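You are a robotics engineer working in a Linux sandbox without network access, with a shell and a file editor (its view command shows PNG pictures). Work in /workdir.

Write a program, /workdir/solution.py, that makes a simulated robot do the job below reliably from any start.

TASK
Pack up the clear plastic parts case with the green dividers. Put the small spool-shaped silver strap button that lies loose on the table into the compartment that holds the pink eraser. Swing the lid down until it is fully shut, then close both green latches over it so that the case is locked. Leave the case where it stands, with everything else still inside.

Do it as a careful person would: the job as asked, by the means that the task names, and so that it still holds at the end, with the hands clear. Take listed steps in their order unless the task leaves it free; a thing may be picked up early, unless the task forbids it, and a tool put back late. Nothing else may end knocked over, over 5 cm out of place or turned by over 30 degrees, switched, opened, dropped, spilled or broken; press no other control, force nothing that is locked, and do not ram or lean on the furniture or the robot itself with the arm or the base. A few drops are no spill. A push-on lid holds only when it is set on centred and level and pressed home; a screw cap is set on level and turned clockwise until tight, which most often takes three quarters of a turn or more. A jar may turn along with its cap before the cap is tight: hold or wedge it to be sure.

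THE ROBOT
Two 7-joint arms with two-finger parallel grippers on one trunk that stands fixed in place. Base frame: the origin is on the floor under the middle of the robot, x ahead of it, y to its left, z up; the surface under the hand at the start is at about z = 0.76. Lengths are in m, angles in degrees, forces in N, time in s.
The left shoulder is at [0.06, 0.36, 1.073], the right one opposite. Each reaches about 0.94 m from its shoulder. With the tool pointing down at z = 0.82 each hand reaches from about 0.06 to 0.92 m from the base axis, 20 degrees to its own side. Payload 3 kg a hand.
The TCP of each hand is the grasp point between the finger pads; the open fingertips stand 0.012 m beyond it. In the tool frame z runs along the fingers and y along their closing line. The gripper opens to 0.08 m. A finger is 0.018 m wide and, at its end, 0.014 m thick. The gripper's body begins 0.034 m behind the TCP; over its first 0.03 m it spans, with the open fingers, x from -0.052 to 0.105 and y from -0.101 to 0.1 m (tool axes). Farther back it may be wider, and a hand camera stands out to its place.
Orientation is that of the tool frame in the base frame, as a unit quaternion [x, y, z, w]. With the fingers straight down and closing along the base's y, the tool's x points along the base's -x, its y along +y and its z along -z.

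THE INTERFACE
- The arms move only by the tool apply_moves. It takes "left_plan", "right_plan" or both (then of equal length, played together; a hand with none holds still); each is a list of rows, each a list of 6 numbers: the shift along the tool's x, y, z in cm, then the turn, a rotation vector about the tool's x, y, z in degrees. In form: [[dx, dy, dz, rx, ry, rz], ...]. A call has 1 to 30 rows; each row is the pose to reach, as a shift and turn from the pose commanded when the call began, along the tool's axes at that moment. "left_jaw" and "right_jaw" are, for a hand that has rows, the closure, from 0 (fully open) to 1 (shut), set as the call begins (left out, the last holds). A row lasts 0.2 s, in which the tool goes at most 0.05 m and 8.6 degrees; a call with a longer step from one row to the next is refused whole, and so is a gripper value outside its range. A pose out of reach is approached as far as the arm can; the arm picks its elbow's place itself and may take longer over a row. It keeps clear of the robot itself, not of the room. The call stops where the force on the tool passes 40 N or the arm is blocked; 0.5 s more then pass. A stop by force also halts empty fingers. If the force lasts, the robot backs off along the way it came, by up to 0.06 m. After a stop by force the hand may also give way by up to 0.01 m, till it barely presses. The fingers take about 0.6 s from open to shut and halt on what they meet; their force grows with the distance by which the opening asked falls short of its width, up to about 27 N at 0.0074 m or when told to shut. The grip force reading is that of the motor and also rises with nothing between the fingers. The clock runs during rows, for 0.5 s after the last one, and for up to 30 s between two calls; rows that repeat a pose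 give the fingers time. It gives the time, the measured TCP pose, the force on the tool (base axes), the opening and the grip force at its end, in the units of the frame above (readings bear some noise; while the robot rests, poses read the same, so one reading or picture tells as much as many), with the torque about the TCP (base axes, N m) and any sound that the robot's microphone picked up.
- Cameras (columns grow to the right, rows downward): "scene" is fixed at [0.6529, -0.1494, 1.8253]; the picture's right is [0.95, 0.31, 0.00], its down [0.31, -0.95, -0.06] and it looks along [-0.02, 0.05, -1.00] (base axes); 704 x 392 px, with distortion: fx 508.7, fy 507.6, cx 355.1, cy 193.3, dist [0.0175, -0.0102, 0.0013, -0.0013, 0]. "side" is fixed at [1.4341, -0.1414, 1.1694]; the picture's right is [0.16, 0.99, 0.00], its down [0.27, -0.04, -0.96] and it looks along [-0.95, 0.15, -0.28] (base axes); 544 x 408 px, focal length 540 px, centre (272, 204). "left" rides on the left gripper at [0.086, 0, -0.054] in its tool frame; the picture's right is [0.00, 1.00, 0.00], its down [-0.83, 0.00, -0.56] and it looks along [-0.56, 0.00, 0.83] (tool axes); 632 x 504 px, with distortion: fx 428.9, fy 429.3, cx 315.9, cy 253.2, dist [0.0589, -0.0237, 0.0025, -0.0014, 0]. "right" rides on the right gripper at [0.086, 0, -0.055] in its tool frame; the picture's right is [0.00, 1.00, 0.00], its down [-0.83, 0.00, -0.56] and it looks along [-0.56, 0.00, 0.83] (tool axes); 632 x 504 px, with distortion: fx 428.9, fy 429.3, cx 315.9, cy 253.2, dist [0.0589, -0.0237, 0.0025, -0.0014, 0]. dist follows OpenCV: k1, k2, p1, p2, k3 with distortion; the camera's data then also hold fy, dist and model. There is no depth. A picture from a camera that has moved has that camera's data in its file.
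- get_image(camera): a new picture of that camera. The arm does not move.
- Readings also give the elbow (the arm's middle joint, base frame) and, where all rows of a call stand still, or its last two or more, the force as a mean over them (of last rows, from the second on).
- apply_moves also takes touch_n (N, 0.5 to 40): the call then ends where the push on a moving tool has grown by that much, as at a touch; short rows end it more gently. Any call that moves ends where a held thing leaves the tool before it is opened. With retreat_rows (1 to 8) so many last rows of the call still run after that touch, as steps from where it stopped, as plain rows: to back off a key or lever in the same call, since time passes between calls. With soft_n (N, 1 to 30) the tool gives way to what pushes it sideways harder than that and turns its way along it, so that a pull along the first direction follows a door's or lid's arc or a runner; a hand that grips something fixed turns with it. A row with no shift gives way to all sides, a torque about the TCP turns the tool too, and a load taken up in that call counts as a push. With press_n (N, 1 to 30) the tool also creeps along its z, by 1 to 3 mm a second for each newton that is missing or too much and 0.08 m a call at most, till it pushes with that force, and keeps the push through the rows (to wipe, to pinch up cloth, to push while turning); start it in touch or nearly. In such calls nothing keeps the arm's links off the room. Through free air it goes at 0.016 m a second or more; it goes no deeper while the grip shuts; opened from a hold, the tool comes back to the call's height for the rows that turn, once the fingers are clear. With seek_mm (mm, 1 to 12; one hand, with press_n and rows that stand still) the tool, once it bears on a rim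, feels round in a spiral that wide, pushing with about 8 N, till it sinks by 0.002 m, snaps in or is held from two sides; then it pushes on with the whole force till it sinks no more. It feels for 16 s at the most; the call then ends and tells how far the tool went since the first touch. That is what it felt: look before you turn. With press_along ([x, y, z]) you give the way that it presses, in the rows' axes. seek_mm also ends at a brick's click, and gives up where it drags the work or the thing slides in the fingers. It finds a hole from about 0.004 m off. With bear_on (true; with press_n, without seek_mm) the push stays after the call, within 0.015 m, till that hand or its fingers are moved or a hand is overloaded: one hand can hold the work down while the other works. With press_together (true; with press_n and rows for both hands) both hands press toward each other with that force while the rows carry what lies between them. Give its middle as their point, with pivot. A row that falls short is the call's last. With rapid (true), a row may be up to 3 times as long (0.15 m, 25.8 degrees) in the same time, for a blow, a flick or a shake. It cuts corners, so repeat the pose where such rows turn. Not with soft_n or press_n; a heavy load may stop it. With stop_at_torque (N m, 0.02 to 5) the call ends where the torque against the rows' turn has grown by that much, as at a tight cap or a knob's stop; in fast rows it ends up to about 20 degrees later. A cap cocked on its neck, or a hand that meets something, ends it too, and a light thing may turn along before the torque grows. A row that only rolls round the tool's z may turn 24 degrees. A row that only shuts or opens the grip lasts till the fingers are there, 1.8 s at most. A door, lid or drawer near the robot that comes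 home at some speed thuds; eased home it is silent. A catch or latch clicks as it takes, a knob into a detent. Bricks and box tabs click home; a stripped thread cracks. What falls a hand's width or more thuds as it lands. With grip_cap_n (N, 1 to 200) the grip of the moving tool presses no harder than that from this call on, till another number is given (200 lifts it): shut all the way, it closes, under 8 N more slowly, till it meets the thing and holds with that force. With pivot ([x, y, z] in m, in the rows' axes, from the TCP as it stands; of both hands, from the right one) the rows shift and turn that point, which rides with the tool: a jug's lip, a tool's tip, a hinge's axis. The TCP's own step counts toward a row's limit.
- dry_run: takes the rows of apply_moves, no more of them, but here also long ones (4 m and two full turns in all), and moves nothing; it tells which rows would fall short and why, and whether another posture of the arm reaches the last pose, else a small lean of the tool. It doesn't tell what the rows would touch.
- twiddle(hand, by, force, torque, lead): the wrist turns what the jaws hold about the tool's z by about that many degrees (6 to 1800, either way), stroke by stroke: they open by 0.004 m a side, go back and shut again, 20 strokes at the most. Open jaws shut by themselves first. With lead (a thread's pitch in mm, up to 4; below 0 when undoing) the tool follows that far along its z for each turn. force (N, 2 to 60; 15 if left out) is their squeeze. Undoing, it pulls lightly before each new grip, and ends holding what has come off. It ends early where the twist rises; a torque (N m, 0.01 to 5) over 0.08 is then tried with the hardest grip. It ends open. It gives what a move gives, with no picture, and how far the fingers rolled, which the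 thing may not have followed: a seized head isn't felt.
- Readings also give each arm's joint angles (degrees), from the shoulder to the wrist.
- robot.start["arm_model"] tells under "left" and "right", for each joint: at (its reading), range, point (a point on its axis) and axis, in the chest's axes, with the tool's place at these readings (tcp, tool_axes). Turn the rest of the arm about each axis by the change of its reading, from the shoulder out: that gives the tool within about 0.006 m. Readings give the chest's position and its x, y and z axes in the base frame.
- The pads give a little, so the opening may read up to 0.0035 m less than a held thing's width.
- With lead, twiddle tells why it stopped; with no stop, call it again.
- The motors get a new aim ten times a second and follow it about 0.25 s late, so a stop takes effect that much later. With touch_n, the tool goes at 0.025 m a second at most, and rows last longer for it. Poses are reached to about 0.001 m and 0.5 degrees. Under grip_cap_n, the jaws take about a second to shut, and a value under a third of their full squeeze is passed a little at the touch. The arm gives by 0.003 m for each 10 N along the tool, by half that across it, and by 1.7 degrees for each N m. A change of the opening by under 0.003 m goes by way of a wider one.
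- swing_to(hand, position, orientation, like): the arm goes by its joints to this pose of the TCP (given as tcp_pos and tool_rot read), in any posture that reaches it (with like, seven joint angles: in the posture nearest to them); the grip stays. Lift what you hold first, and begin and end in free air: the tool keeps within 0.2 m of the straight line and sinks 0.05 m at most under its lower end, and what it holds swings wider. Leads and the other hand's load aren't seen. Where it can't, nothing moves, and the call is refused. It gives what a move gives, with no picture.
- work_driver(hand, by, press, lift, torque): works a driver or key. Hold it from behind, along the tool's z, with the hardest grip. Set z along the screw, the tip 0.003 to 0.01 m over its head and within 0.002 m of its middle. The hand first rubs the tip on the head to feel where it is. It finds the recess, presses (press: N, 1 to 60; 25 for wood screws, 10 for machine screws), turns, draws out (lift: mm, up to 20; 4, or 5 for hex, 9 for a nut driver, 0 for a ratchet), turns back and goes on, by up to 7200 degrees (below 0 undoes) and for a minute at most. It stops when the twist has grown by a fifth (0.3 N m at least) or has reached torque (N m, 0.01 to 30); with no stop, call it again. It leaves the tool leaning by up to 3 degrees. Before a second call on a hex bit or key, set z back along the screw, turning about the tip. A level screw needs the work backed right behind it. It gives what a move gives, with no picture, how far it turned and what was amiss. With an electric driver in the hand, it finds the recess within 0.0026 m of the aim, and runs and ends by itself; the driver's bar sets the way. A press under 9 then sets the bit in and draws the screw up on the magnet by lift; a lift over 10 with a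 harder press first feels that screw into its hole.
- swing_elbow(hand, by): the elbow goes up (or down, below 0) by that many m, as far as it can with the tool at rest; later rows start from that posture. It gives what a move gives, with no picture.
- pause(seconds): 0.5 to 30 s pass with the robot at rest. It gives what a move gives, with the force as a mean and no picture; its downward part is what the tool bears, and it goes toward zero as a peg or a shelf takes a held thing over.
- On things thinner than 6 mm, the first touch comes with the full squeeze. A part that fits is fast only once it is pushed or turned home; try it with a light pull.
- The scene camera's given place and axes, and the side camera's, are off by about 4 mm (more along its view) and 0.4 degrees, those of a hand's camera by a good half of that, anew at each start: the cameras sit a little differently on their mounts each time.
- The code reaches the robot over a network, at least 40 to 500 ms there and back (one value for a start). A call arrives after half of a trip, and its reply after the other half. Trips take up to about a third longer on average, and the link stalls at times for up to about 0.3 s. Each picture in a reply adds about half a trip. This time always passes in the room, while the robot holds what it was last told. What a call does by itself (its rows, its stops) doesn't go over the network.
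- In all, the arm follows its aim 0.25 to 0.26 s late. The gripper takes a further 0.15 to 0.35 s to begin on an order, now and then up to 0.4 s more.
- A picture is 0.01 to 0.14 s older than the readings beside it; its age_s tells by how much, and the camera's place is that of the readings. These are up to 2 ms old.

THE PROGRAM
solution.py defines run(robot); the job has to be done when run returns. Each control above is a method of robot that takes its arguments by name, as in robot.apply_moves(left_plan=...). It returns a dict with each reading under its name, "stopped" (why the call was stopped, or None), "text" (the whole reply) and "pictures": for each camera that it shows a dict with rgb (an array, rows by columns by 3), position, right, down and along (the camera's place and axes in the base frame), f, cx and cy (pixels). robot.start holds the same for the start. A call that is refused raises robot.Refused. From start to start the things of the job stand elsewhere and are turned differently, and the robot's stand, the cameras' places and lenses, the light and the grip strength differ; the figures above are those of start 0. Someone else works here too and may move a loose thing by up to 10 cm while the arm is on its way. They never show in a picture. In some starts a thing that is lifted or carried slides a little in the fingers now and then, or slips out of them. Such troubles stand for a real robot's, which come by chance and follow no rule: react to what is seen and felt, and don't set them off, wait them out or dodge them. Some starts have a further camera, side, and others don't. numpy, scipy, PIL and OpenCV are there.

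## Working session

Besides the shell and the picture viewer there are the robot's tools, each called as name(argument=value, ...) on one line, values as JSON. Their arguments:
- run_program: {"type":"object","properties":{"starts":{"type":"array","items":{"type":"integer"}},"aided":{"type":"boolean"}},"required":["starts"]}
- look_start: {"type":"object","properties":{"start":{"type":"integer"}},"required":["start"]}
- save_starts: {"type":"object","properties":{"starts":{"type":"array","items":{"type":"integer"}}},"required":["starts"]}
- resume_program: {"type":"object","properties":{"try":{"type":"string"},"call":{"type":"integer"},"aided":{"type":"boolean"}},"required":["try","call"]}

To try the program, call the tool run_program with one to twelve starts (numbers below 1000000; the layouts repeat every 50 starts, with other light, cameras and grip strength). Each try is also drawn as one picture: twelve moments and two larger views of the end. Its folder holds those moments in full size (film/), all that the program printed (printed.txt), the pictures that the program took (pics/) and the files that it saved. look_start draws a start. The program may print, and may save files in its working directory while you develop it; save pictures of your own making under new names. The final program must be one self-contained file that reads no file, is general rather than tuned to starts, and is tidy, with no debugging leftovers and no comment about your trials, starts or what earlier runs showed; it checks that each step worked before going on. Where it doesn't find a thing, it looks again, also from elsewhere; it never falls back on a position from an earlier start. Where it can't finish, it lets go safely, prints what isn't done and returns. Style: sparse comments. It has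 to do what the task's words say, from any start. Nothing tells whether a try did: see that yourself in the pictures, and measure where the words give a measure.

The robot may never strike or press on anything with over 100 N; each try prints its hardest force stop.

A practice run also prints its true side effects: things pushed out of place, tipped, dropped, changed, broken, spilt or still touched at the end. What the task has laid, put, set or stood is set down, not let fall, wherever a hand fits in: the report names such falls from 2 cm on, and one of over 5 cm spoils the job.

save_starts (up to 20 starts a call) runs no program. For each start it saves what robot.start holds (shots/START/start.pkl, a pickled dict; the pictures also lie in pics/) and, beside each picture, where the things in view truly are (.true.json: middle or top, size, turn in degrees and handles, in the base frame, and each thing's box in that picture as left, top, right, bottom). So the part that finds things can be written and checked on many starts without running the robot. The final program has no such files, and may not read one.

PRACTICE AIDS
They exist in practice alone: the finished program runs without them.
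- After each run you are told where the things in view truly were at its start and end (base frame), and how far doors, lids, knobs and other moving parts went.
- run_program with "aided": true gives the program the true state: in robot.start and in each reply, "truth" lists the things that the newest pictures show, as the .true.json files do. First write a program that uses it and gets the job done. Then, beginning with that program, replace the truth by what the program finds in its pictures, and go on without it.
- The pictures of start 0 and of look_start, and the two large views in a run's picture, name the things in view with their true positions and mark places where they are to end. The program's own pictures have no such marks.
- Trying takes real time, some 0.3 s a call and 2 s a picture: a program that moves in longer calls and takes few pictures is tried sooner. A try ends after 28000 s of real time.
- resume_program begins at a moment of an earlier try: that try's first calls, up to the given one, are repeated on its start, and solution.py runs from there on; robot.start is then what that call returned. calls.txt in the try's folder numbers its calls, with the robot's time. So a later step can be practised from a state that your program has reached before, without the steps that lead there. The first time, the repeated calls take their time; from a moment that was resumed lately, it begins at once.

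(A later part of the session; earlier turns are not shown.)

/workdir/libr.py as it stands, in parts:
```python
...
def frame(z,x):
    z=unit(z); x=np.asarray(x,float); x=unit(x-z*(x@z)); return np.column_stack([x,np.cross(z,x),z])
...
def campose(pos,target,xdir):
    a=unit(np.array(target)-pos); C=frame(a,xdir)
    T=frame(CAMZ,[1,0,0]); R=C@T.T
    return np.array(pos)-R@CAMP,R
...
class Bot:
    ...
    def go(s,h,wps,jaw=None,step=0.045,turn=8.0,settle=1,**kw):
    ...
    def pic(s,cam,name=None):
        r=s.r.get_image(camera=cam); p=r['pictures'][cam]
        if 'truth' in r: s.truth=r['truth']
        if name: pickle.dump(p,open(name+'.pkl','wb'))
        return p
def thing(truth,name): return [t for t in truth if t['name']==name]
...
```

```bash
cd /workdir; R=$(ls -d runs/* | tail -1); echo $R; cut -c1-200 $R/log.txt | tail -n +6
```

```text
runs/008_start0
op 0.07675570278366793
r t=12.8 err=[ 0.1 -1.3  0.2] 0.3d F=[0.3, -0.4, -0.4] op=0.0768 g=0.0  [(0.66, -0.216, 176.0), -0.0, 80.0, 80.0]
r t=14.3 err=[ 0.5 -0.   1.5] 0.3d F=[-0.4, 1.1, 0.6] op=0.0769 g=0.2  [(0.66, -0.216, 176.0), -0.0, 80.0, 80.0]
r t=16.4 err=[1.5 0.8 5.8] 1.0d F=[-1.3, -0.5, 9.6] op=0.0779 g=2.2  [(0.66, -0.216, 176.0), -0.0, 80.0, 80.0]
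r t=18.6 err=[ 1.2 -1.4  5.7] 1.0d F=[-2.9, -2.9, 11.9] op=0.0742 g=3.8  [(0.661, -0.216, 176.0), -0.0, 70.4, 80.0]
r t=20.3 err=[ 1.6 -0.1  5.8] 0.9d F=[-1.7, -0.9, 11.2] op=0.071 g=3.0  [(0.661, -0.216, 176.0), -0.0, 63.1, 80.0]
r t=21.4 err=[1.5 0.6 5.9] 1.1d F=[0.8, -0.8, 11.1] op=0.0665 g=2.2  [(0.661, -0.216, 176.0), -0.0, 55.1, 80.0]
r t=23.1 err=[ 1.3 -1.4  6.1] 0.9d F=[0.5, -4.3, 11.6] op=0.0627 g=3.2  [(0.661, -0.215, 177.0), -0.0, 34.4, 80.0]
r t=25.2 err=[ 1.3 -0.5  6.1] 1.0d F=[0.8, -2.6, 10.5] op=0.0593 g=2.3  [(0.661, -0.214, 177.0), -0.0, 33.7, 80.0]
r t=26.8 err=[ 1.2 -0.6  6.1] 0.8d F=[1.5, -0.5, 12.8] op=0.054 g=1.7  [(0.661, -0.214, 177.0), -0.0, 22.6, 80.0]
r t=27.9 err=[ 1.3 -0.3  6.2] 0.9d F=[1.4, 0.5, 10.6] op=0.049 g=1.2  [(0.662, -0.214, 177.0), -0.0, 17.0, 80.0]
r t=29.8 err=[ 1.4 -2.5  6.6] 0.5d F=[-0.5, -3.6, 11.7] op=0.0455 g=2.4  heard: click [(0.662, -0.213, 177.0), -0.0, -0.0, 80.0]
r t=31.4 err=[ 1.4 -0.4  6.5] 0.2d F=[0.9, -0.3, 7.9] op=0.0412 g=2.9  [(0.662, -0.213, 177.0), -0.0, -0.0, 80.0]
r t=33.1 err=[0.9 2.1 6.4] 0.5d F=[1.6, 3.8, 9.3] op=0.0377 g=7.3  [(0.662, -0.214, 177.0), -0.0, -0.0, 80.0]
r t=34.8 err=[0.5 1.5 6.6] 0.4d F=[-1.5, 2.9, 9.5] op=0.0334 g=4.5  [(0.661, -0.217, 176.0), -0.0, -0.0, 80.0]
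r t=35.9 err=[0.6 2.9 6.6] 0.5d F=[-0.1, 4.0, 8.7] op=0.0311 g=7.6  [(0.661, -0.218, 176.0), -0.0, -0.0, 80.0]
r t=37.4 err=[ 0.5 -1.4  0.7] 0.4d F=[-1.0, -0.2, -0.2] op=0.0283 g=0.1  [(0.659, -0.223, 174.0), -0.0, -0.0, 80.0]
r t=39.1 err=[ 0.5 -1.3  0.8] 0.4d F=[-0.5, 1.0, 0.1] op=0.0483 g=0.2  [(0.659, -0.223, 174.0), -0.0, -0.0, 80.0]
r t=40.4 err=[-0.2 -1.3 -1. ] 0.4d F=[0.6, 0.5, -0.1] op=0.0483 g=0.1  [(0.659, -0.223, 174.0), -0.0, -0.0, 80.0]
op 0.07675570278366793
r t=42.5 err=[-0.6  0.6 -1.5] 0.4d F=[0.2, -0.8, 0.0] op=0.0763 g=0.0  [(0.659, -0.223, 174.0), -0.0, -0.0, 80.0]
r t=44.0 err=[-0.1  0.1 -1.1] 0.4d F=[1.1, -0.2, -0.5] op=0.0763 g=0.1  [(0.659, -0.223, 174.0), -0.0, -0.0, 80.0]
r t=46.1 err=[-0.1  1.4  5.6] 1.2d F=[-5.7, 1.9, 13.9] op=0.0772 g=2.2  [(0.659, -0.223, 174.0), -0.0, -0.0, 80.0]
r t=47.5 err=[-0.   1.4  5.7] 1.1d F=[-2.8, 1.6, 12.8] op=0.0742 g=2.3  [(0.659, -0.223, 174.0), -0.0, -0.0, 80.0]
r t=49.1 err=[0.2 1.4 5.7] 1.0d F=[-2.3, 0.3, 12.3] op=0.0706 g=1.7  [(0.659, -0.223, 174.0), -0.0, -0.0, 80.0]
r t=50.8 err=[0.5 1.9 5.9] 0.8d F=[-1.4, 0.1, 11.2] op=0.0675 g=2.7  [(0.659, -0.224, 174.0), -0.0, -0.0, 79.2]
r t=52.0 err=[0.6 2.9 6.3] 0.3d F=[0.9, 2.6, 12.4] op=0.0631 g=4.4  [(0.659, -0.224, 174.0), -0.0, -0.0, 73.1]
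r t=53.9 err=[0.5 3.9 6.3] 0.3d F=[-0.6, 5.3, 12.5] op=0.0596 g=4.3  [(0.659, -0.224, 174.0), -0.0, -0.0, 67.2]
r t=55.0 err=[0.2 3.6 6.4] 0.4d F=[-0.1, 2.8, 12.3] op=0.0552 g=3.9  [(0.66, -0.226, 174.0), -0.0, -0.0, 62.3]
r t=56.6 err=[0.8 4.  6.5] 0.4d F=[0.7, 3.4, 11.4] op=0.0479 g=0.1  [(0.661, -0.23, 175.0), -0.0, -0.0, 54.6]
r t=57.7 err=[1.1 3.9 6.4] 0.3d F=[1.0, 3.6, 11.8] op=0.0449 g=2.0  [(0.661, -0.23, 175.0), -0.0, -0.0, 51.9]
r t=59.3 err=[1.  5.5 6.5] 0.3d F=[-0.7, 6.0, 10.6] op=0.0411 g=2.1  [(0.661, -0.232, 176.0), -0.0, -0.0, 50.1]
r t=61.0 err=[1.3 4.4 6.7] 0.4d F=[-0.3, 4.5, 13.3] op=0.0364 g=4.1  [(0.661, -0.236, 176.0), -0.0, -0.0, 49.0]
r t=62.6 err=[1.7 4.3 6.5] 0.3d F=[0.2, 4.3, 12.7] op=0.033 g=4.3  [(0.662, -0.239, 176.0), -0.0, -0.0, 48.0]
r t=64.2 err=[1.6 4.1 6.6] 0.5d F=[-0.6, 6.1, 12.7] op=0.0292 g=3.8  [(0.663, -0.241, 177.0), -0.0, -0.0, 46.2]
r t=65.6 err=[ 0.  -0.1 -1.3] 0.4d F=[0.0, -0.2, 0.1] op=0.0283 g=0.1  [(0.663, -0.245, 178.0), -0.0, -0.0, 45.4]
r t=67.1 err=[ 0.1  0.  -0.8] 0.4d F=[0.7, -0.1, 0.0] op=0.0481 g=0.1  [(0.663, -0.245, 178.0), -0.0, -0.0, 45.4]
r t=68.4 err=[ 0.8  0.1 -2. ] 0.2d F=[0.7, -0.4, 0.2] op=0.0481 g=0.1  [(0.663, -0.245, 178.0), -0.0, -0.0, 45.4]
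r t=69.9 err=[-1.7  2.5  0.4] 0.3d F=[-0.4, 0.4, 0.0] op=0.0481 g=0.1  [(0.663, -0.245, 178.0), -0.0, -0.0, 45.4]
```

```bash
cd /workdir; cp exp.py exp_latch.py; cat > exp.py <<'E'
def run(robot):
    b=Bot(robot); D=[0,0,-1]
    b.pic('scene'); 
    c=np.array(thing(robot.start['truth'],'parts case')[0]['centre'])*[1,1,0]+[0,0,0.76]
    b.go('right',[campose(c+[-0.08,0.03,0.28],c+[0,0.03,0],[-1,0,0])],settle=2); b.pic('right','case')
    b.go('right',[([0.42,-0.42,1.1],frame(D,[-1,0,0]))])
    k=0; btn=None
    for x,ys in ((0.40,(0.17,0.22)),(0.56,(0.22,0.17)),(0.71,(0.17,0.22))):
        for y in ys:
            b.go('left',[campose([x,y,1.06],[x+0.11,y,0.76],[-1,0,0])],settle=2); p=b.pic('left')
            p['truth']=b.truth; pickle.dump(p,open(f's{k}.pkl','wb')); k+=1
            btn=(thing(b.truth,'strap button') or [btn])[0]
    B=np.array(btn['centre'])
    for k,off in enumerate(([-0.08,-0.03,0.19],[-0.08,0.02,0.19])):
        b.go('left',[campose(B+off,B+[0,off[1],0],[-1,0,0])],settle=2); p=b.pic('left')
        p['truth']=b.truth; pickle.dump(p,open(f'c{k}.pkl','wb'))
E
cat libr.py exp.py > solution.py
```

```text
(no output)
```

run_program(starts=[1,5,6,12,13,18,22,30,31,33,42,48], aided=true)

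```text
start 1: the program ran to its end; ended at 22 s after 20 calls; force stops 0; side effects: none; picture: runs/009_start1/film.png
truly, at the start (base frame, m): strap button middle [0.84, 0.221, 0.768], turned -89.0 degrees; parts case middle [0.71, -0.216, 0.777], turned 176.0 degrees; parts case lid middle [0.705, -0.299, 0.857], turned to 100.0 degrees (shut 0.0, open 115.0); green latch middle [0.794, -0.131, 0.776], turned to 80.0 degrees (shut 0.0, open 80.0); green latch middle [0.631, -0.121, 0.776], turned to 80.0 degrees (shut 0.0, open 80.0); spray cap middle [0.576, -0.05, 0.876], turned -180.0 degrees; spray button middle [0.576, -0.05, 0.877], slid to -0.0 (shut 0.0, open 0.004); tuner power key middle [0.479, -0.349, 0.843], slid to -0.0 (shut 0.0, open 0.002); clip-on tuner middle [0.482, -0.365, 0.825], turned 176.0 degrees; high e string tuning key middle [0.595, -0.321, 0.828], turned to -0.0 degrees (shut 0.0, open 360.0); spare neck tuning key middle [0.499, 0.315, 0.831], turned to 0.0 degrees (shut 0.0, open 360.0); spare neck tuning key middle [0.534, 0.328, 0.837], turned to 0.0 degrees (shut 0.0, open 360.0); b string tuning key middle [0.559, -0.318, 0.82], turned to -0.0 degrees (shut 0.0, open 360.0); low e string tuning key middle [0.588, -0.431, 0.828], turned to 0.0 degrees (shut 0.0, open 360.0); spare neck tuning key middle [0.569, 0.341, 0.843], turned to 0.0 degrees (shut 0.0, open 360.0); a string tuning key middle [0.551, -0.429, 0.82], turned to 0.0 degrees (shut 0.0, open 360.0)
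truly, at the end (base frame, m): strap button middle [0.84, 0.221, 0.768], turned -89.0 degrees; parts case middle [0.71, -0.216, 0.777], turned 176.0 degrees; parts case lid middle [0.705, -0.299, 0.857], turned to 100.0 degrees (shut 0.0, open 115.0); green latch middle [0.794, -0.131, 0.776], turned to 80.0 degrees (shut 0.0, open 80.0); green latch middle [0.631, -0.121, 0.776], turned to 80.0 degrees (shut 0.0, open 80.0); bent guitar side middle [0.89, 0.389, 0.82], turned -176.0 degrees; sheet of plastic film middle [0.682, 0.202, 0.76], its own corners [[0.685, 0.262, 0.76], [0.622, 0.205, 0.761], [0.679, 0.142, 0.76], [0.742, 0.198, 0.76]], 100% lying open; bridge pin middle [0.674, 0.2, 0.765], turned -130.0 degrees; bridge pin middle [0.681, 0.183, 0.765], turned -124.0 degrees; bridge pin middle [0.66, 0.209, 0.765], turned -144.0 degrees; pebble middle [0.806, 0.095, 0.766], turned -172.0 degrees; fretted guitar neck middle [0.711, 0.487, 0.822], turned -152.0 degrees; spare neck tuning key middle [0.569, 0.341, 0.843], turned to 0.0 degrees (shut 0.0, open 360.0); tuner power key middle [0.479, -0.349, 0.843], slid to -0.0 (shut 0.0, open 0.002); clip-on tuner middle [0.482, -0.365, 0.825], turned 176.0 degrees; truss rod middle [0.913, 0.504, 0.899], turned -127.0 degrees
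truly, parts that move: parts case lid turns from 0 (shut) to 115 (open) degrees: 100 at the start, 100 to 100 on the way, 100 at the end; green latch turns from 0 (shut) to 80 (open) degrees: 80 at the start, 80 to 80 on the way, 80 at the end; green latch turns from 0 (shut) to 80 (open) degrees: 80 at the start, 80 to 80 on the way, 80 at the end; spray button slides from 0 (shut) to 4 (open) mm: -0 at the start, -0 to -0 on the way, -0 at the end; tuner power key slides from 0 (shut) to 2 (open) mm: -0 at the start, -0 to -0 on the way, -0 at the end; high e string tuning key turns from 0 (shut) to 360 (open) degrees: -0 at the start, -0 to -0 on the way, -0 at the end; spare neck tuning key turns from 0 (shut) to 360 (open) degrees: 0 at the start, 0 to 0 on the way, 0 at the end; spare neck tuning key turns from 0 (shut) to 360 (open) degrees: 0 at the start, 0 to 0 on the way, 0 at the end

start 5: the program ran to its end; ended at 22 s after 20 calls; force stops 0; side effects: none; picture: runs/009_start5/film.png
truly, at the start (base frame, m): strap button middle [0.501, 0.213, 0.767], turned 135.0 degrees; parts case middle [0.66, -0.266, 0.777], turned 176.0 degrees; parts case lid middle [0.655, -0.349, 0.857], turned to 100.0 degrees (shut 0.0, open 115.0); green latch middle [0.744, -0.181, 0.776], turned to 80.0 degrees (shut 0.0, open 80.0); green latch middle [0.581, -0.171, 0.776], turned to 80.0 degrees (shut 0.0, open 80.0); spray cap middle [0.526, -0.1, 0.876], turned -180.0 degrees; spray button middle [0.526, -0.1, 0.877], slid to -0.0 (shut 0.0, open 0.004); tuner power key middle [0.429, -0.399, 0.843], slid to -0.0 (shut 0.0, open 0.002); clip-on tuner middle [0.432, -0.415, 0.825], turned 176.0 degrees; b string tuning key middle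 [0.509, -0.368, 0.82], turned to -0.0 degrees (shut 0.0, open 360.0); g string tuning key middle [0.472, -0.366, 0.811], turned to -0.0 degrees (shut 0.0, open 360.0); high e string tuning key middle [0.545, -0.371, 0.828], turned to -0.0 degrees (shut 0.0, open 360.0); polish spray bottle middle [0.526, -0.1, 0.812], turned -180.0 degrees; a string tuning key middle [0.501, -0.479, 0.82], turned to 0.0 degrees (shut 0.0, open 360.0); d string tuning key middle [0.464, -0.476, 0.811], turned to 0.0 degrees (shut 0.0, open 360.0); low e string tuning key middle [0.538, -0.481, 0.828], turned to 0.0 degrees (shut 0.0, open 360.0)
truly, at the end (base frame, m): strap button middle [0.501, 0.213, 0.767], turned 135.0 degrees; parts case middle [0.66, -0.266, 0.777], turned 176.0 degrees; parts case lid middle [0.655, -0.349, 0.857], turned to 100.0 degrees (shut 0.0, open 115.0); green latch middle [0.744, -0.181, 0.776], turned to 80.0 degrees (shut 0.0, open 80.0); green latch middle [0.581, -0.171, 0.776], turned to 80.0 degrees (shut 0.0, open 80.0); spare neck tuning key middle [0.484, 0.278, 0.837], turned to 0.0 degrees (shut 0.0, open 360.0); spare neck tuning key middle [0.519, 0.291, 0.843], turned to 0.0 degrees (shut 0.0, open 360.0); spare neck tuning key middle [0.449, 0.265, 0.831], turned to 0.0 degrees (shut 0.0, open 360.0); spare neck tuning key middle [0.483, 0.391, 0.843], turned to -0.0 degrees (shut 0.0, open 360.0); bridge pin middle [0.61, 0.159, 0.765], turned -144.0 degrees; bridge pin middle [0.624, 0.15, 0.765], turned -130.0 degrees; sheet of plastic film middle [0.632, 0.152, 0.76], its own corners [[0.635, 0.212, 0.76], [0.572, 0.155, 0.761], [0.629, 0.092, 0.76], [0.692, 0.148, 0.761]], 100% lying open; bridge pin middle [0.631, 0.133, 0.765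], turned -124.0 degrees; tuner power key middle [0.429, -0.399, 0.843], slid to -0.0 (shut 0.0, open 0.002); clip-on tuner middle [0.432, -0.415, 0.825], turned 176.0 degrees; fretted guitar neck middle [0.661, 0.437, 0.822], turned -152.0 degrees
truly, parts that move: parts case lid turns from 0 (shut) to 115 (open) degrees: 100 at the start, 100 to 100 on the way, 100 at the end; green latch turns from 0 (shut) to 80 (open) degrees: 80 at the start, 80 to 80 on the way, 80 at the end; green latch turns from 0 (shut) to 80 (open) degrees: 80 at the start, 80 to 80 on the way, 80 at the end; spray button slides from 0 (shut) to 4 (open) mm: -0 at the start, -0 to -0 on the way, -0 at the end; tuner power key slides from 0 (shut) to 2 (open) mm: -0 at the start, -0 to -0 on the way, -0 at the end; b string tuning key turns from 0 (shut) to 360 (open) degrees: -0 at the start, -0 to -0 on the way, -0 at the end; g string tuning key turns from 0 (shut) to 360 (open) degrees: -0 at the start, -0 to -0 on the way, -0 at the end; high e string tuning key turns from 0 (shut) to 360 (open) degrees: -0 at the start, -0 to -0 on the way, -0 at the end

start 6: the program ran to its end; ended at 25 s after 20 calls; force stops 0; side effects: none; picture: runs/009_start6/film.png
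truly, at the start (base frame, m): strap button middle [0.496, 0.225, 0.767], turned -154.0 degrees; parts case middle [0.66, -0.216, 0.777], turned 176.0 degrees; parts case lid middle [0.655, -0.299, 0.857], turned to 100.0 degrees (shut 0.0, open 115.0); green latch middle [0.744, -0.131, 0.776], turned to 80.0 degrees (shut 0.0, open 80.0); green latch middle [0.581, -0.121, 0.776], turned to 80.0 degrees (shut 0.0, open 80.0); spray cap middle [0.526, -0.05, 0.876], turned -180.0 degrees; spray button middle [0.526, -0.05, 0.877], slid to -0.0 (shut 0.0, open 0.004); high e string tuning key middle [0.545, -0.321, 0.828], turned to -0.0 degrees (shut 0.0, open 360.0); low e string tuning key middle [0.538, -0.431, 0.828], turned to 0.0 degrees (shut 0.0, open 360.0); tuner power key middle [0.429, -0.349, 0.843], slid to -0.0 (shut 0.0, open 0.002); b string tuning key middle [0.509, -0.318, 0.82], turned to -0.0 degrees (shut 0.0, open 360.0); polish spray bottle middle [0.526, -0.05, 0.812], turned -180.0 degrees; a string tuning key middle [0.501, -0.429, 0.82], turned to 0.0 degrees (shut 0.0, open 360.0); clip-on tuner middle [0.432, -0.365, 0.825], turned 176.0 degrees; g string tuning key middle [0.472, -0.316, 0.811], turned to -0.0 degrees (shut 0.0, open 360.0); neck rest middle [0.636, -0.382, 0.808], turned 176.0 degrees
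truly, at the end (base frame, m): strap button middle [0.496, 0.225, 0.767], turned -154.0 degrees; parts case middle [0.66, -0.216, 0.777], turned 176.0 degrees; parts case lid middle [0.655, -0.299, 0.857], turned to 100.0 degrees (shut 0.0, open 115.0); green latch middle [0.744, -0.131, 0.776], turned to 80.0 degrees (shut 0.0, open 80.0); green latch middle [0.581, -0.121, 0.776], turned to 80.0 degrees (shut 0.0, open 80.0); spare neck tuning key middle [0.484, 0.328, 0.837], turned to 0.0 degrees (shut 0.0, open 360.0); spare neck tuning key middle [0.449, 0.315, 0.831], turned to 0.0 degrees (shut 0.0, open 360.0); spare neck tuning key middle [0.519, 0.341, 0.843], turned to 0.0 degrees (shut 0.0, open 360.0); bridge pin middle [0.61, 0.209, 0.765], turned -144.0 degrees; bridge pin middle [0.624, 0.2, 0.765], turned -130.0 degrees; spare neck tuning key middle [0.448, 0.429, 0.837], turned to -0.0 degrees (shut 0.0, open 360.0); spare neck tuning key middle [0.412, 0.416, 0.831], turned to -0.0 degrees (shut 0.0, open 360.0); sheet of plastic film middle [0.632, 0.202, 0.76], its own corners [[0.635, 0.262, 0.76], [0.572, 0.205, 0.761], [0.629, 0.142, 0.76], [0.692, 0.198, 0.761]], 100% lying open; bridge pin middle [0.631, 0.183, 0.765], turned -124.0 degrees; spare neck tuning key middle [0.483, 0.441, 0.843], turned to -0.0 degrees (shut 0.0, open 360.0); tuner power key middle [0.429, -0.349, 0.843], slid to -0.0 (shut 0.0, open 0.002)
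truly, parts that move: parts case lid turns from 0 (shut) to 115 (open) degrees: 100 at the start, 100 to 100 on the way, 100 at the end; green latch turns from 0 (shut) to 80 (open) degrees: 80 at the start, 80 to 80 on the way, 80 at the end; green latch turns from 0 (shut) to 80 (open) degrees: 80 at the start, 80 to 80 on the way, 80 at the end; spray button slides from 0 (shut) to 4 (open) mm: -0 at the start, -0 to -0 on the way, -0 at the end; high e string tuning key turns from 0 (shut) to 360 (open) degrees: -0 at the start, -0 to -0 on the way, -0 at the end; low e string tuning key turns from 0 (shut) to 360 (open) degrees: 0 at the start, 0 to 0 on the way, 0 at the end; tuner power key slides from 0 (shut) to 2 (open) mm: -0 at the start, -0 to -0 on the way, -0 at the end; b string tuning key turns from 0 (shut) to 360 (open) degrees: -0 at the start, -0 to -0 on the way, -0 at the end

start 12: the program ran to its end; ended at 19 s after 20 calls; force stops 0; side effects: none; picture: runs/009_start12/film.png
truly, at the start (base frame, m): strap button middle [0.568, 0.278, 0.767], turned -9.0 degrees; parts case middle [0.71, -0.216, 0.777], turned 176.0 degrees; parts case lid middle [0.705, -0.299, 0.857], turned to 100.0 degrees (shut 0.0, open 115.0); green latch middle [0.794, -0.131, 0.776], turned to 80.0 degrees (shut 0.0, open 80.0); green latch middle [0.631, -0.121, 0.776], turned to 80.0 degrees (shut 0.0, open 80.0); tuner power key middle [0.479, -0.349, 0.843], slid to -0.0 (shut 0.0, open 0.002); clip-on tuner middle [0.482, -0.365, 0.825], turned 176.0 degrees; low e string tuning key middle [0.588, -0.431, 0.828], turned to 0.0 degrees (shut 0.0, open 360.0); a string tuning key middle [0.551, -0.429, 0.82], turned to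 0.0 degrees (shut 0.0, open 360.0); d string tuning key middle [0.514, -0.426, 0.811], turned to 0.0 degrees (shut 0.0, open 360.0); high e string tuning key middle [0.595, -0.321, 0.828], turned to -0.0 degrees (shut 0.0, open 360.0); b string tuning key middle [0.559, -0.318, 0.82], turned to -0.0 degrees (shut 0.0, open 360.0); g string tuning key middle [0.522, -0.316, 0.811], turned to -0.0 degrees (shut 0.0, open 360.0); spray cap middle [0.576, -0.05, 0.876], turned -180.0 degrees; spray button middle [0.576, -0.05, 0.877], slid to -0.0 (shut 0.0, open 0.004); neck rest middle [0.686, -0.382, 0.808], turned 176.0 degrees
truly, at the end (base frame, m): strap button middle [0.568, 0.278, 0.767], turned -9.0 degrees; parts case middle [0.71, -0.216, 0.777], turned 176.0 degrees; parts case lid middle [0.705, -0.299, 0.857], turned to 100.0 degrees (shut 0.0, open 115.0); green latch middle [0.794, -0.131, 0.776], turned to 80.0 degrees (shut 0.0, open 80.0); green latch middle [0.631, -0.121, 0.776], turned to 80.0 degrees (shut 0.0, open 80.0); spare neck tuning key middle [0.569, 0.341, 0.843], turned to 0.0 degrees (shut 0.0, open 360.0); spare neck tuning key middle [0.534, 0.328, 0.837], turned to 0.0 degrees (shut 0.0, open 360.0); spare neck tuning key middle [0.499, 0.315, 0.831], turned to 0.0 degrees (shut 0.0, open 360.0); spare neck tuning key middle [0.533, 0.441, 0.843], turned to -0.0 degrees (shut 0.0, open 360.0); bridge pin middle [0.66, 0.209, 0.765], turned -144.0 degrees; bridge pin middle [0.674, 0.2, 0.765], turned -130.0 degrees; sheet of plastic film middle [0.682, 0.202, 0.76], its own corners [[0.685, 0.262, 0.76], [0.622, 0.205, 0.761], [0.679, 0.142, 0.76], [0.742, 0.198, 0.761]], 100% lying open; bridge pin middle [0.681, 0.183, 0.765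], turned -124.0 degrees; fretted guitar neck middle [0.711, 0.487, 0.822], turned -152.0 degrees; tuner power key middle [0.479, -0.349, 0.843], slid to -0.0 (shut 0.0, open 0.002); clip-on tuner middle [0.482, -0.365, 0.825], turned 176.0 degrees
truly, parts that move: parts case lid turns from 0 (shut) to 115 (open) degrees: 100 at the start, 100 to 100 on the way, 100 at the end; green latch turns from 0 (shut) to 80 (open) degrees: 80 at the start, 80 to 80 on the way, 80 at the end; green latch turns from 0 (shut) to 80 (open) degrees: 80 at the start, 80 to 80 on the way, 80 at the end; tuner power key slides from 0 (shut) to 2 (open) mm: -0 at the start, -0 to -0 on the way, -0 at the end; low e string tuning key turns from 0 (shut) to 360 (open) degrees: 0 at the start, 0 to 0 on the way, 0 at the end; a string tuning key turns from 0 (shut) to 360 (open) degrees: 0 at the start, 0 to 0 on the way, 0 at the end; d string tuning key turns from 0 (shut) to 360 (open) degrees: 0 at the start, 0 to 0 on the way, 0 at the end; high e string tuning key turns from 0 (shut) to 360 (open) degrees: -0 at the start, -0 to -0 on the way, -0 at the end

start 13: the program ran to its end; ended at 25 s after 20 calls; force stops 0; side effects: none; picture: runs/009_start13/film.png
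truly, at the start (base frame, m): strap button middle [0.44, 0.191, 0.767], turned -7.0 degrees; parts case middle [0.61, -0.266, 0.777], turned 176.0 degrees; parts case lid middle [0.605, -0.349, 0.857], turned to 100.0 degrees (shut 0.0, open 115.0); green latch middle [0.694, -0.181, 0.776], turned to 80.0 degrees (shut 0.0, open 80.0); green latch middle [0.531, -0.171, 0.776], turned to 80.0 degrees (shut 0.0, open 80.0); spray cap middle [0.476, -0.1, 0.876], turned -180.0 degrees; spray button middle [0.476, -0.1, 0.877], slid to -0.0 (shut 0.0, open 0.004); low e string tuning key middle [0.488, -0.481, 0.828], turned to 0.0 degrees (shut 0.0, open 360.0); high e string tuning key middle [0.495, -0.371, 0.828], turned to -0.0 degrees (shut 0.0, open 360.0); b string tuning key middle [0.459, -0.368, 0.82], turned to -0.0 degrees (shut 0.0, open 360.0); neck rest middle [0.586, -0.432, 0.808], turned 176.0 degrees; clip-on tuner middle [0.382, -0.415, 0.825], turned 176.0 degrees; d string tuning key middle [0.414, -0.476, 0.811], turned to 0.0 degrees (shut 0.0, open 360.0); g string tuning key middle [0.422, -0.366, 0.811], turned to -0.0 degrees (shut 0.0, open 360.0); polish spray bottle middle [0.476, -0.1, 0.812], turned -180.0 degrees; spare neck tuning key middle [0.399, 0.265, 0.831], turned to 0.0 degrees (shut 0.0, open 360.0)
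truly, at the end (base frame, m): strap button middle [0.44, 0.191, 0.767], turned -7.0 degrees; parts case middle [0.61, -0.266, 0.777], turned 176.0 degrees; parts case lid middle [0.605, -0.349, 0.857], turned to 100.0 degrees (shut 0.0, open 115.0); green latch middle [0.694, -0.181, 0.776], turned to 80.0 degrees (shut 0.0, open 80.0); green latch middle [0.531, -0.171, 0.776], turned to 80.0 degrees (shut 0.0, open 80.0); spare neck tuning key middle [0.434, 0.278, 0.837], turned to 0.0 degrees (shut 0.0, open 360.0); spare neck tuning key middle [0.399, 0.265, 0.831], turned to 0.0 degrees (shut 0.0, open 360.0); spare neck tuning key middle [0.469, 0.291, 0.843], turned to 0.0 degrees (shut 0.0, open 360.0); spare neck tuning key middle [0.398, 0.379, 0.837], turned to -0.0 degrees (shut 0.0, open 360.0); spare neck tuning key middle [0.362, 0.366, 0.831], turned to -0.0 degrees (shut 0.0, open 360.0); bridge pin middle [0.56, 0.159, 0.765], turned -144.0 degrees; spare neck tuning key middle [0.433, 0.391, 0.843], turned to -0.0 degrees (shut 0.0, open 360.0); bridge pin middle [0.574, 0.15, 0.765], turned -130.0 degrees; sheet of plastic film middle [0.582, 0.152, 0.76], its own corners [[0.585, 0.212, 0.76], [0.522, 0.155, 0.761], [0.579, 0.092, 0.76], [0.642, 0.148, 0.761]], 100% lying open; bridge pin middle [0.581, 0.133, 0.765], turned -124.0 degrees; tuner power key middle [0.379, -0.399, 0.843], slid to -0.0 (shut 0.0, open 0.002)
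truly, parts that move: parts case lid turns from 0 (shut) to 115 (open) degrees: 100 at the start, 100 to 100 on the way, 100 at the end; green latch turns from 0 (shut) to 80 (open) degrees: 80 at the start, 80 to 80 on the way, 80 at the end; green latch turns from 0 (shut) to 80 (open) degrees: 80 at the start, 80 to 80 on the way, 80 at the end; spray button slides from 0 (shut) to 4 (open) mm: -0 at the start, -0 to -0 on the way, -0 at the end; low e string tuning key turns from 0 (shut) to 360 (open) degrees: 0 at the start, 0 to 0 on the way, 0 at the end; high e string tuning key turns from 0 (shut) to 360 (open) degrees: -0 at the start, -0 to -0 on the way, -0 at the end; b string tuning key turns from 0 (shut) to 360 (open) degrees: -0 at the start, -0 to -0 on the way, -0 at the end; d string tuning key turns from 0 (shut) to 360 (open) degrees: 0 at the start, 0 to 0 on the way, 0 at the end

start 18: the program ran to its end; ended at 22 s after 20 calls; force stops 0; side effects: none; picture: runs/009_start18/film.png
truly, at the start (base frame, m): strap button middle [0.811, 0.156, 0.768], turned 0.0 degrees; parts case middle [0.66, -0.266, 0.777], turned 176.0 degrees; parts case lid middle [0.655, -0.349, 0.857], turned to 100.0 degrees (shut 0.0, open 115.0); green latch middle [0.744, -0.181, 0.776], turned to 80.0 degrees (shut 0.0, open 80.0); green latch middle [0.581, -0.171, 0.776], turned to 80.0 degrees (shut 0.0, open 80.0); tuner power key middle [0.429, -0.399, 0.843], slid to -0.0 (shut 0.0, open 0.002); clip-on tuner middle [0.432, -0.415, 0.825], turned 176.0 degrees; low e string tuning key middle [0.538, -0.481, 0.828], turned to 0.0 degrees (shut 0.0, open 360.0); a string tuning key middle [0.501, -0.479, 0.82], turned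 to 0.0 degrees (shut 0.0, open 360.0); high e string tuning key middle [0.545, -0.371, 0.828], turned to -0.0 degrees (shut 0.0, open 360.0); b string tuning key middle [0.509, -0.368, 0.82], turned to -0.0 degrees (shut 0.0, open 360.0); d string tuning key middle [0.464, -0.476, 0.811], turned to 0.0 degrees (shut 0.0, open 360.0); g string tuning key middle [0.472, -0.366, 0.811], turned to -0.0 degrees (shut 0.0, open 360.0); neck rest middle [0.636, -0.432, 0.808], turned 176.0 degrees; spray cap middle [0.526, -0.1, 0.876], turned -180.0 degrees; spray button middle [0.526, -0.1, 0.877], slid to -0.0 (shut 0.0, open 0.004)
truly, at the end (base frame, m): strap button middle [0.811, 0.156, 0.768], turned 0.0 degrees; parts case middle [0.66, -0.266, 0.777], turned 176.0 degrees; parts case lid middle [0.655, -0.349, 0.857], turned to 100.0 degrees (shut 0.0, open 115.0); green latch middle [0.744, -0.181, 0.776], turned to 80.0 degrees (shut 0.0, open 80.0); green latch middle [0.581, -0.171, 0.776], turned to 80.0 degrees (shut 0.0, open 80.0); bent guitar side middle [0.84, 0.339, 0.82], turned -176.0 degrees; pebble middle [0.756, 0.045, 0.766], turned -172.0 degrees; sheet of plastic film middle [0.632, 0.152, 0.76], its own corners [[0.635, 0.212, 0.76], [0.572, 0.155, 0.761], [0.629, 0.092, 0.76], [0.692, 0.148, 0.76]], 100% lying open; bridge pin middle [0.631, 0.133, 0.765], turned -124.0 degrees; bridge pin middle [0.624, 0.15, 0.765], turned -130.0 degrees; bridge pin middle [0.61, 0.159, 0.765], turned -144.0 degrees; tuner power key middle [0.429, -0.399, 0.843], slid to -0.0 (shut 0.0, open 0.002); back bracing plan middle [0.754, 0.001, 0.76], its own corners [[1.024, 0.194, 0.76], [0.478, 0.185, 0.76], [0.484, -0.192, 0.761], [1.03, -0.183, 0.76]],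 100% lying open; fretted guitar neck middle [0.661, 0.437, 0.822], turned -152.0 degrees; clip-on tuner middle [0.432, -0.415, 0.825], turned 176.0 degrees; truss rod middle [0.863, 0.454, 0.899], turned -127.0 degrees
truly, parts that move: parts case lid turns from 0 (shut) to 115 (open) degrees: 100 at the start, 100 to 100 on the way, 100 at the end; green latch turns from 0 (shut) to 80 (open) degrees: 80 at the start, 80 to 80 on the way, 80 at the end; green latch turns from 0 (shut) to 80 (open) degrees: 80 at the start, 80 to 80 on the way, 80 at the end; tuner power key slides from 0 (shut) to 2 (open) mm: -0 at the start, -0 to -0 on the way, -0 at the end; low e string tuning key turns from 0 (shut) to 360 (open) degrees: 0 at the start, 0 to 0 on the way, 0 at the end; a string tuning key turns from 0 (shut) to 360 (open) degrees: 0 at the start, 0 to 0 on the way, 0 at the end; high e string tuning key turns from 0 (shut) to 360 (open) degrees: -0 at the start, -0 to -0 on the way, -0 at the end; b string tuning key turns from 0 (shut) to 360 (open) degrees: -0 at the start, -0 to -0 on the way, -0 at the end

start 22: the program ran to its end; ended at 21 s after 20 calls; force stops 0; side effects: none; picture: runs/009_start22/film.png
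truly, at the start (base frame, m): strap button middle [0.677, 0.219, 0.768], turned 2.0 degrees; parts case middle [0.66, -0.216, 0.777], turned 176.0 degrees; parts case lid middle [0.655, -0.299, 0.857], turned to 100.0 degrees (shut 0.0, open 115.0); green latch middle [0.744, -0.131, 0.776], turned to 80.0 degrees (shut 0.0, open 80.0); green latch middle [0.581, -0.121, 0.776], turned to 80.0 degrees (shut 0.0, open 80.0); low e string tuning key middle [0.538, -0.432, 0.828], turned to 0.0 degrees (shut 0.0, open 360.0); a string tuning key middle [0.501, -0.429, 0.82], turned to 0.0 degrees (shut 0.0, open 360.0); high e string tuning key middle [0.545, -0.321, 0.828], turned to -0.0 degrees (shut 0.0, open 360.0); b string tuning key middle [0.508, -0.319, 0.82], turned to -0.0 degrees (shut 0.0, open 360.0); clip-on tuner middle [0.432, -0.365, 0.825], turned 176.0 degrees; neck rest middle [0.636, -0.383, 0.808], turned 176.0 degrees; g string tuning key middle [0.471, -0.316, 0.811], turned to -0.0 degrees (shut 0.0, open 360.0); spray cap middle [0.526, -0.051, 0.876], turned 180.0 degrees; spray button middle [0.526, -0.051, 0.877], slid to -0.0 (shut 0.0, open 0.004); bone nut middle [0.59, -0.242, 0.767], turned -172.0 degrees; bone saddle middle [0.681, -0.245, 0.765], turned 178.0 degrees
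truly, at the end (base frame, m): strap button middle [0.677, 0.219, 0.768], turned 2.0 degrees; parts case middle [0.66, -0.216, 0.777], turned 176.0 degrees; parts case lid middle [0.655, -0.299, 0.857], turned to 100.0 degrees (shut 0.0, open 115.0); green latch middle [0.744, -0.131, 0.776], turned to 80.0 degrees (shut 0.0, open 80.0); green latch middle [0.581, -0.121, 0.776], turned to 80.0 degrees (shut 0.0, open 80.0); sheet of plastic film middle [0.632, 0.201, 0.76], its own corners [[0.636, 0.261, 0.76], [0.572, 0.205, 0.761], [0.629, 0.141, 0.761], [0.692, 0.198, 0.76]], 100% lying open; bridge pin middle [0.624, 0.199, 0.765], turned -130.0 degrees; bridge pin middle [0.61, 0.209, 0.765], turned -144.0 degrees; bridge pin middle [0.631, 0.183, 0.765], turned -124.0 degrees; spare neck tuning key middle [0.519, 0.341, 0.843], turned to 0.0 degrees (shut 0.0, open 360.0); pebble middle [0.756, 0.095, 0.766], turned -172.0 degrees; spare neck tuning key middle [0.484, 0.328, 0.837], turned to 0.0 degrees (shut 0.0, open 360.0); bent guitar side middle [0.84, 0.389, 0.82], turned -176.0 degrees; spare neck tuning key middle [0.449, 0.315, 0.831], turned to 0.0 degrees (shut 0.0, open 360.0); back bracing plan middle [0.754, 0.051, 0.76], its own corners [[1.024, 0.244, 0.76], [0.478, 0.235, 0.76], [0.484, -0.142, 0.761], [1.03, -0.133, 0.76]], 100% lying open; fretted guitar neck middle [0.661, 0.487, 0.822], turned -152.0 degrees
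truly, parts that move: parts case lid turns from 0 (shut) to 115 (open) degrees: 100 at the start, 100 to 100 on the way, 100 at the end; green latch turns from 0 (shut) to 80 (open) degrees: 80 at the start, 80 to 80 on the way, 80 at the end; green latch turns from 0 (shut) to 80 (open) degrees: 80 at the start, 80 to 80 on the way, 80 at the end; low e string tuning key turns from 0 (shut) to 360 (open) degrees: 0 at the start, 0 to 0 on the way, 0 at the end; a string tuning key turns from 0 (shut) to 360 (open) degrees: 0 at the start, 0 to 0 on the way, 0 at the end; high e string tuning key turns from 0 (shut) to 360 (open) degrees: -0 at the start, -0 to -0 on the way, -0 at the end; b string tuning key turns from 0 (shut) to 360 (open) degrees: -0 at the start, -0 to -0 on the way, -0 at the end; g string tuning key turns from 0 (shut) to 360 (open) degrees: -0 at the start, -0 to -0 on the way, -0 at the end

start 30: the program ran to its end; ended at 21 s after 20 calls; force stops 0; side effects: none; picture: runs/009_start30/film.png
truly, at the start (base frame, m): strap button middle [0.525, 0.277, 0.767], turned -13.0 degrees; parts case middle [0.66, -0.216, 0.777], turned 176.0 degrees; parts case lid middle [0.655, -0.299, 0.857], turned to 100.0 degrees (shut 0.0, open 115.0); green latch middle [0.744, -0.131, 0.776], turned to 80.0 degrees (shut 0.0, open 80.0); green latch middle [0.581, -0.121, 0.776], turned to 80.0 degrees (shut 0.0, open 80.0); tuner power key middle [0.429, -0.349, 0.843], slid to -0.0 (shut 0.0, open 0.002); spray cap middle [0.526, -0.051, 0.876], turned 180.0 degrees; spray button middle [0.526, -0.051, 0.877], slid to -0.0 (shut 0.0, open 0.004); high e string tuning key middle [0.545, -0.321, 0.828], turned to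 -0.0 degrees (shut 0.0, open 360.0); b string tuning key middle [0.508, -0.319, 0.82], turned to -0.0 degrees (shut 0.0, open 360.0); clip-on tuner middle [0.432, -0.365, 0.825], turned 176.0 degrees; g string tuning key middle [0.471, -0.316, 0.811], turned to -0.0 degrees (shut 0.0, open 360.0); low e string tuning key middle [0.538, -0.432, 0.828], turned to 0.0 degrees (shut 0.0, open 360.0); a string tuning key middle [0.501, -0.429, 0.82], turned to 0.0 degrees (shut 0.0, open 360.0); d string tuning key middle [0.464, -0.427, 0.811], turned to 0.0 degrees (shut 0.0, open 360.0); polish spray bottle middle [0.526, -0.051, 0.812], turned 180.0 degrees
truly, at the end (base frame, m): strap button middle [0.525, 0.277, 0.767], turned -13.0 degrees; parts case middle [0.66, -0.216, 0.777], turned 176.0 degrees; parts case lid middle [0.655, -0.299, 0.857], turned to 100.0 degrees (shut 0.0, open 115.0); green latch middle [0.744, -0.131, 0.776], turned to 80.0 degrees (shut 0.0, open 80.0); green latch middle [0.581, -0.121, 0.776], turned to 80.0 degrees (shut 0.0, open 80.0); spare neck tuning key middle [0.519, 0.341, 0.843], turned to 0.0 degrees (shut 0.0, open 360.0); spare neck tuning key middle [0.484, 0.328, 0.837], turned to 0.0 degrees (shut 0.0, open 360.0); spare neck tuning key middle [0.449, 0.315, 0.831], turned to 0.0 degrees (shut 0.0, open 360.0); spare neck tuning key middle [0.448, 0.428, 0.837], turned to -0.0 degrees (shut 0.0, open 360.0); bridge pin middle [0.61, 0.208, 0.765], turned -144.0 degrees; bridge pin middle [0.624, 0.199, 0.765], turned -130.0 degrees; sheet of plastic film middle [0.632, 0.201, 0.76], its own corners [[0.636, 0.261, 0.76], [0.572, 0.205, 0.761], [0.629, 0.141, 0.76], [0.692, 0.198, 0.761]], 100% lying open; bridge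 pin middle [0.631, 0.183, 0.765], turned -124.0 degrees; fretted guitar neck middle [0.661, 0.487, 0.822], turned -152.0 degrees; tuner power key middle [0.429, -0.349, 0.843], slid to -0.0 (shut 0.0, open 0.002); clip-on tuner middle [0.432, -0.365, 0.825], turned 176.0 degrees
truly, parts that move: parts case lid turns from 0 (shut) to 115 (open) degrees: 100 at the start, 100 to 100 on the way, 100 at the end; green latch turns from 0 (shut) to 80 (open) degrees: 80 at the start, 80 to 80 on the way, 80 at the end; green latch turns from 0 (shut) to 80 (open) degrees: 80 at the start, 80 to 80 on the way, 80 at the end; tuner power key slides from 0 (shut) to 2 (open) mm: -0 at the start, -0 to -0 on the way, -0 at the end; spray button slides from 0 (shut) to 4 (open) mm: -0 at the start, -0 to -0 on the way, -0 at the end; high e string tuning key turns from 0 (shut) to 360 (open) degrees: -0 at the start, -0 to -0 on the way, -0 at the end; b string tuning key turns from 0 (shut) to 360 (open) degrees: -0 at the start, -0 to -0 on the way, -0 at the end; g string tuning key turns from 0 (shut) to 360 (open) degrees: -0 at the start, -0 to -0 on the way, -0 at the end

start 31: the program ran to its end; ended at 22 s after 20 calls; force stops 0; side effects: none; picture: runs/009_start31/film.png
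truly, at the start (base frame, m): strap button middle [0.561, 0.219, 0.767], turned -96.0 degrees; parts case middle [0.71, -0.266, 0.777], turned 176.0 degrees; parts case lid middle [0.705, -0.349, 0.857], turned to 100.0 degrees (shut 0.0, open 115.0); green latch middle [0.794, -0.181, 0.776], turned to 80.0 degrees (shut 0.0, open 80.0); green latch middle [0.631, -0.171, 0.776], turned to 80.0 degrees (shut 0.0, open 80.0); tuner power key middle [0.479, -0.399, 0.843], slid to -0.0 (shut 0.0, open 0.002); clip-on tuner middle [0.482, -0.415, 0.825], turned 176.0 degrees; spray cap middle [0.576, -0.101, 0.876], turned 180.0 degrees; spray button middle [0.576, -0.101, 0.877], slid to -0.0 (shut 0.0, open 0.004); g string tuning key middle [0.521, -0.366, 0.811], turned to -0.0 degrees (shut 0.0, open 360.0); b string tuning key middle [0.558, -0.369, 0.82], turned to -0.0 degrees (shut 0.0, open 360.0); high e string tuning key middle [0.595, -0.371, 0.828], turned to -0.0 degrees (shut 0.0, open 360.0); d string tuning key middle [0.514, -0.477, 0.811], turned to 0.0 degrees (shut 0.0, open 360.0); a string tuning key middle [0.551, -0.479, 0.82], turned to 0.0 degrees (shut 0.0, open 360.0); spare neck tuning key middle [0.499, 0.265, 0.831], turned to 0.0 degrees (shut 0.0, open 360.0); low e string tuning key middle [0.588, -0.482, 0.828], turned to 0.0 degrees (shut 0.0, open 360.0)
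truly, at the end (base frame, m): strap button middle [0.561, 0.219, 0.767], turned -96.0 degrees; parts case middle [0.71, -0.266, 0.777], turned 176.0 degrees; parts case lid middle [0.705, -0.349, 0.857], turned to 100.0 degrees (shut 0.0, open 115.0); green latch middle [0.794, -0.181, 0.776], turned to 80.0 degrees (shut 0.0, open 80.0); green latch middle [0.631, -0.171, 0.776], turned to 80.0 degrees (shut 0.0, open 80.0); spare neck tuning key middle [0.534, 0.278, 0.837], turned to 0.0 degrees (shut 0.0, open 360.0); spare neck tuning key middle [0.569, 0.291, 0.843], turned to 0.0 degrees (shut 0.0, open 360.0); spare neck tuning key middle [0.499, 0.265, 0.831], turned to 0.0 degrees (shut 0.0, open 360.0); bridge pin middle [0.66, 0.158, 0.765], turned -144.0 degrees; bridge pin middle [0.674, 0.149, 0.765], turned -130.0 degrees; sheet of plastic film middle [0.682, 0.151, 0.76], its own corners [[0.686, 0.211, 0.76], [0.622, 0.155, 0.761], [0.679, 0.091, 0.76], [0.742, 0.148, 0.761]], 100% lying open; bridge pin middle [0.681, 0.133, 0.765], turned -124.0 degrees; tuner power key middle [0.479, -0.399, 0.843], slid to -0.0 (shut 0.0, open 0.002); clip-on tuner middle [0.482, -0.415, 0.825], turned 176.0 degrees; fretted guitar neck middle [0.711, 0.437, 0.822], turned -152.0 degrees; d string tuning key middle [0.514, -0.477, 0.811], turned to 0.0 degrees (shut 0.0, open 360.0)
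truly, parts that move: parts case lid turns from 0 (shut) to 115 (open) degrees: 100 at the start, 100 to 100 on the way, 100 at the end; green latch turns from 0 (shut) to 80 (open) degrees: 80 at the start, 80 to 80 on the way, 80 at the end; green latch turns from 0 (shut) to 80 (open) degrees: 80 at the start, 80 to 80 on the way, 80 at the end; tuner power key slides from 0 (shut) to 2 (open) mm: -0 at the start, -0 to -0 on the way, -0 at the end; spray button slides from 0 (shut) to 4 (open) mm: -0 at the start, -0 to -0 on the way, -0 at the end; g string tuning key turns from 0 (shut) to 360 (open) degrees: -0 at the start, -0 to -0 on the way, -0 at the end; b string tuning key turns from 0 (shut) to 360 (open) degrees: -0 at the start, -0 to -0 on the way, -0 at the end; high e string tuning key turns from 0 (shut) to 360 (open) degrees: -0 at the start, -0 to -0 on the way, -0 at the end

start 33: the program ran to its end; ended at 23 s after 20 calls; force stops 0; side effects: none; picture: runs/009_start33/film.png
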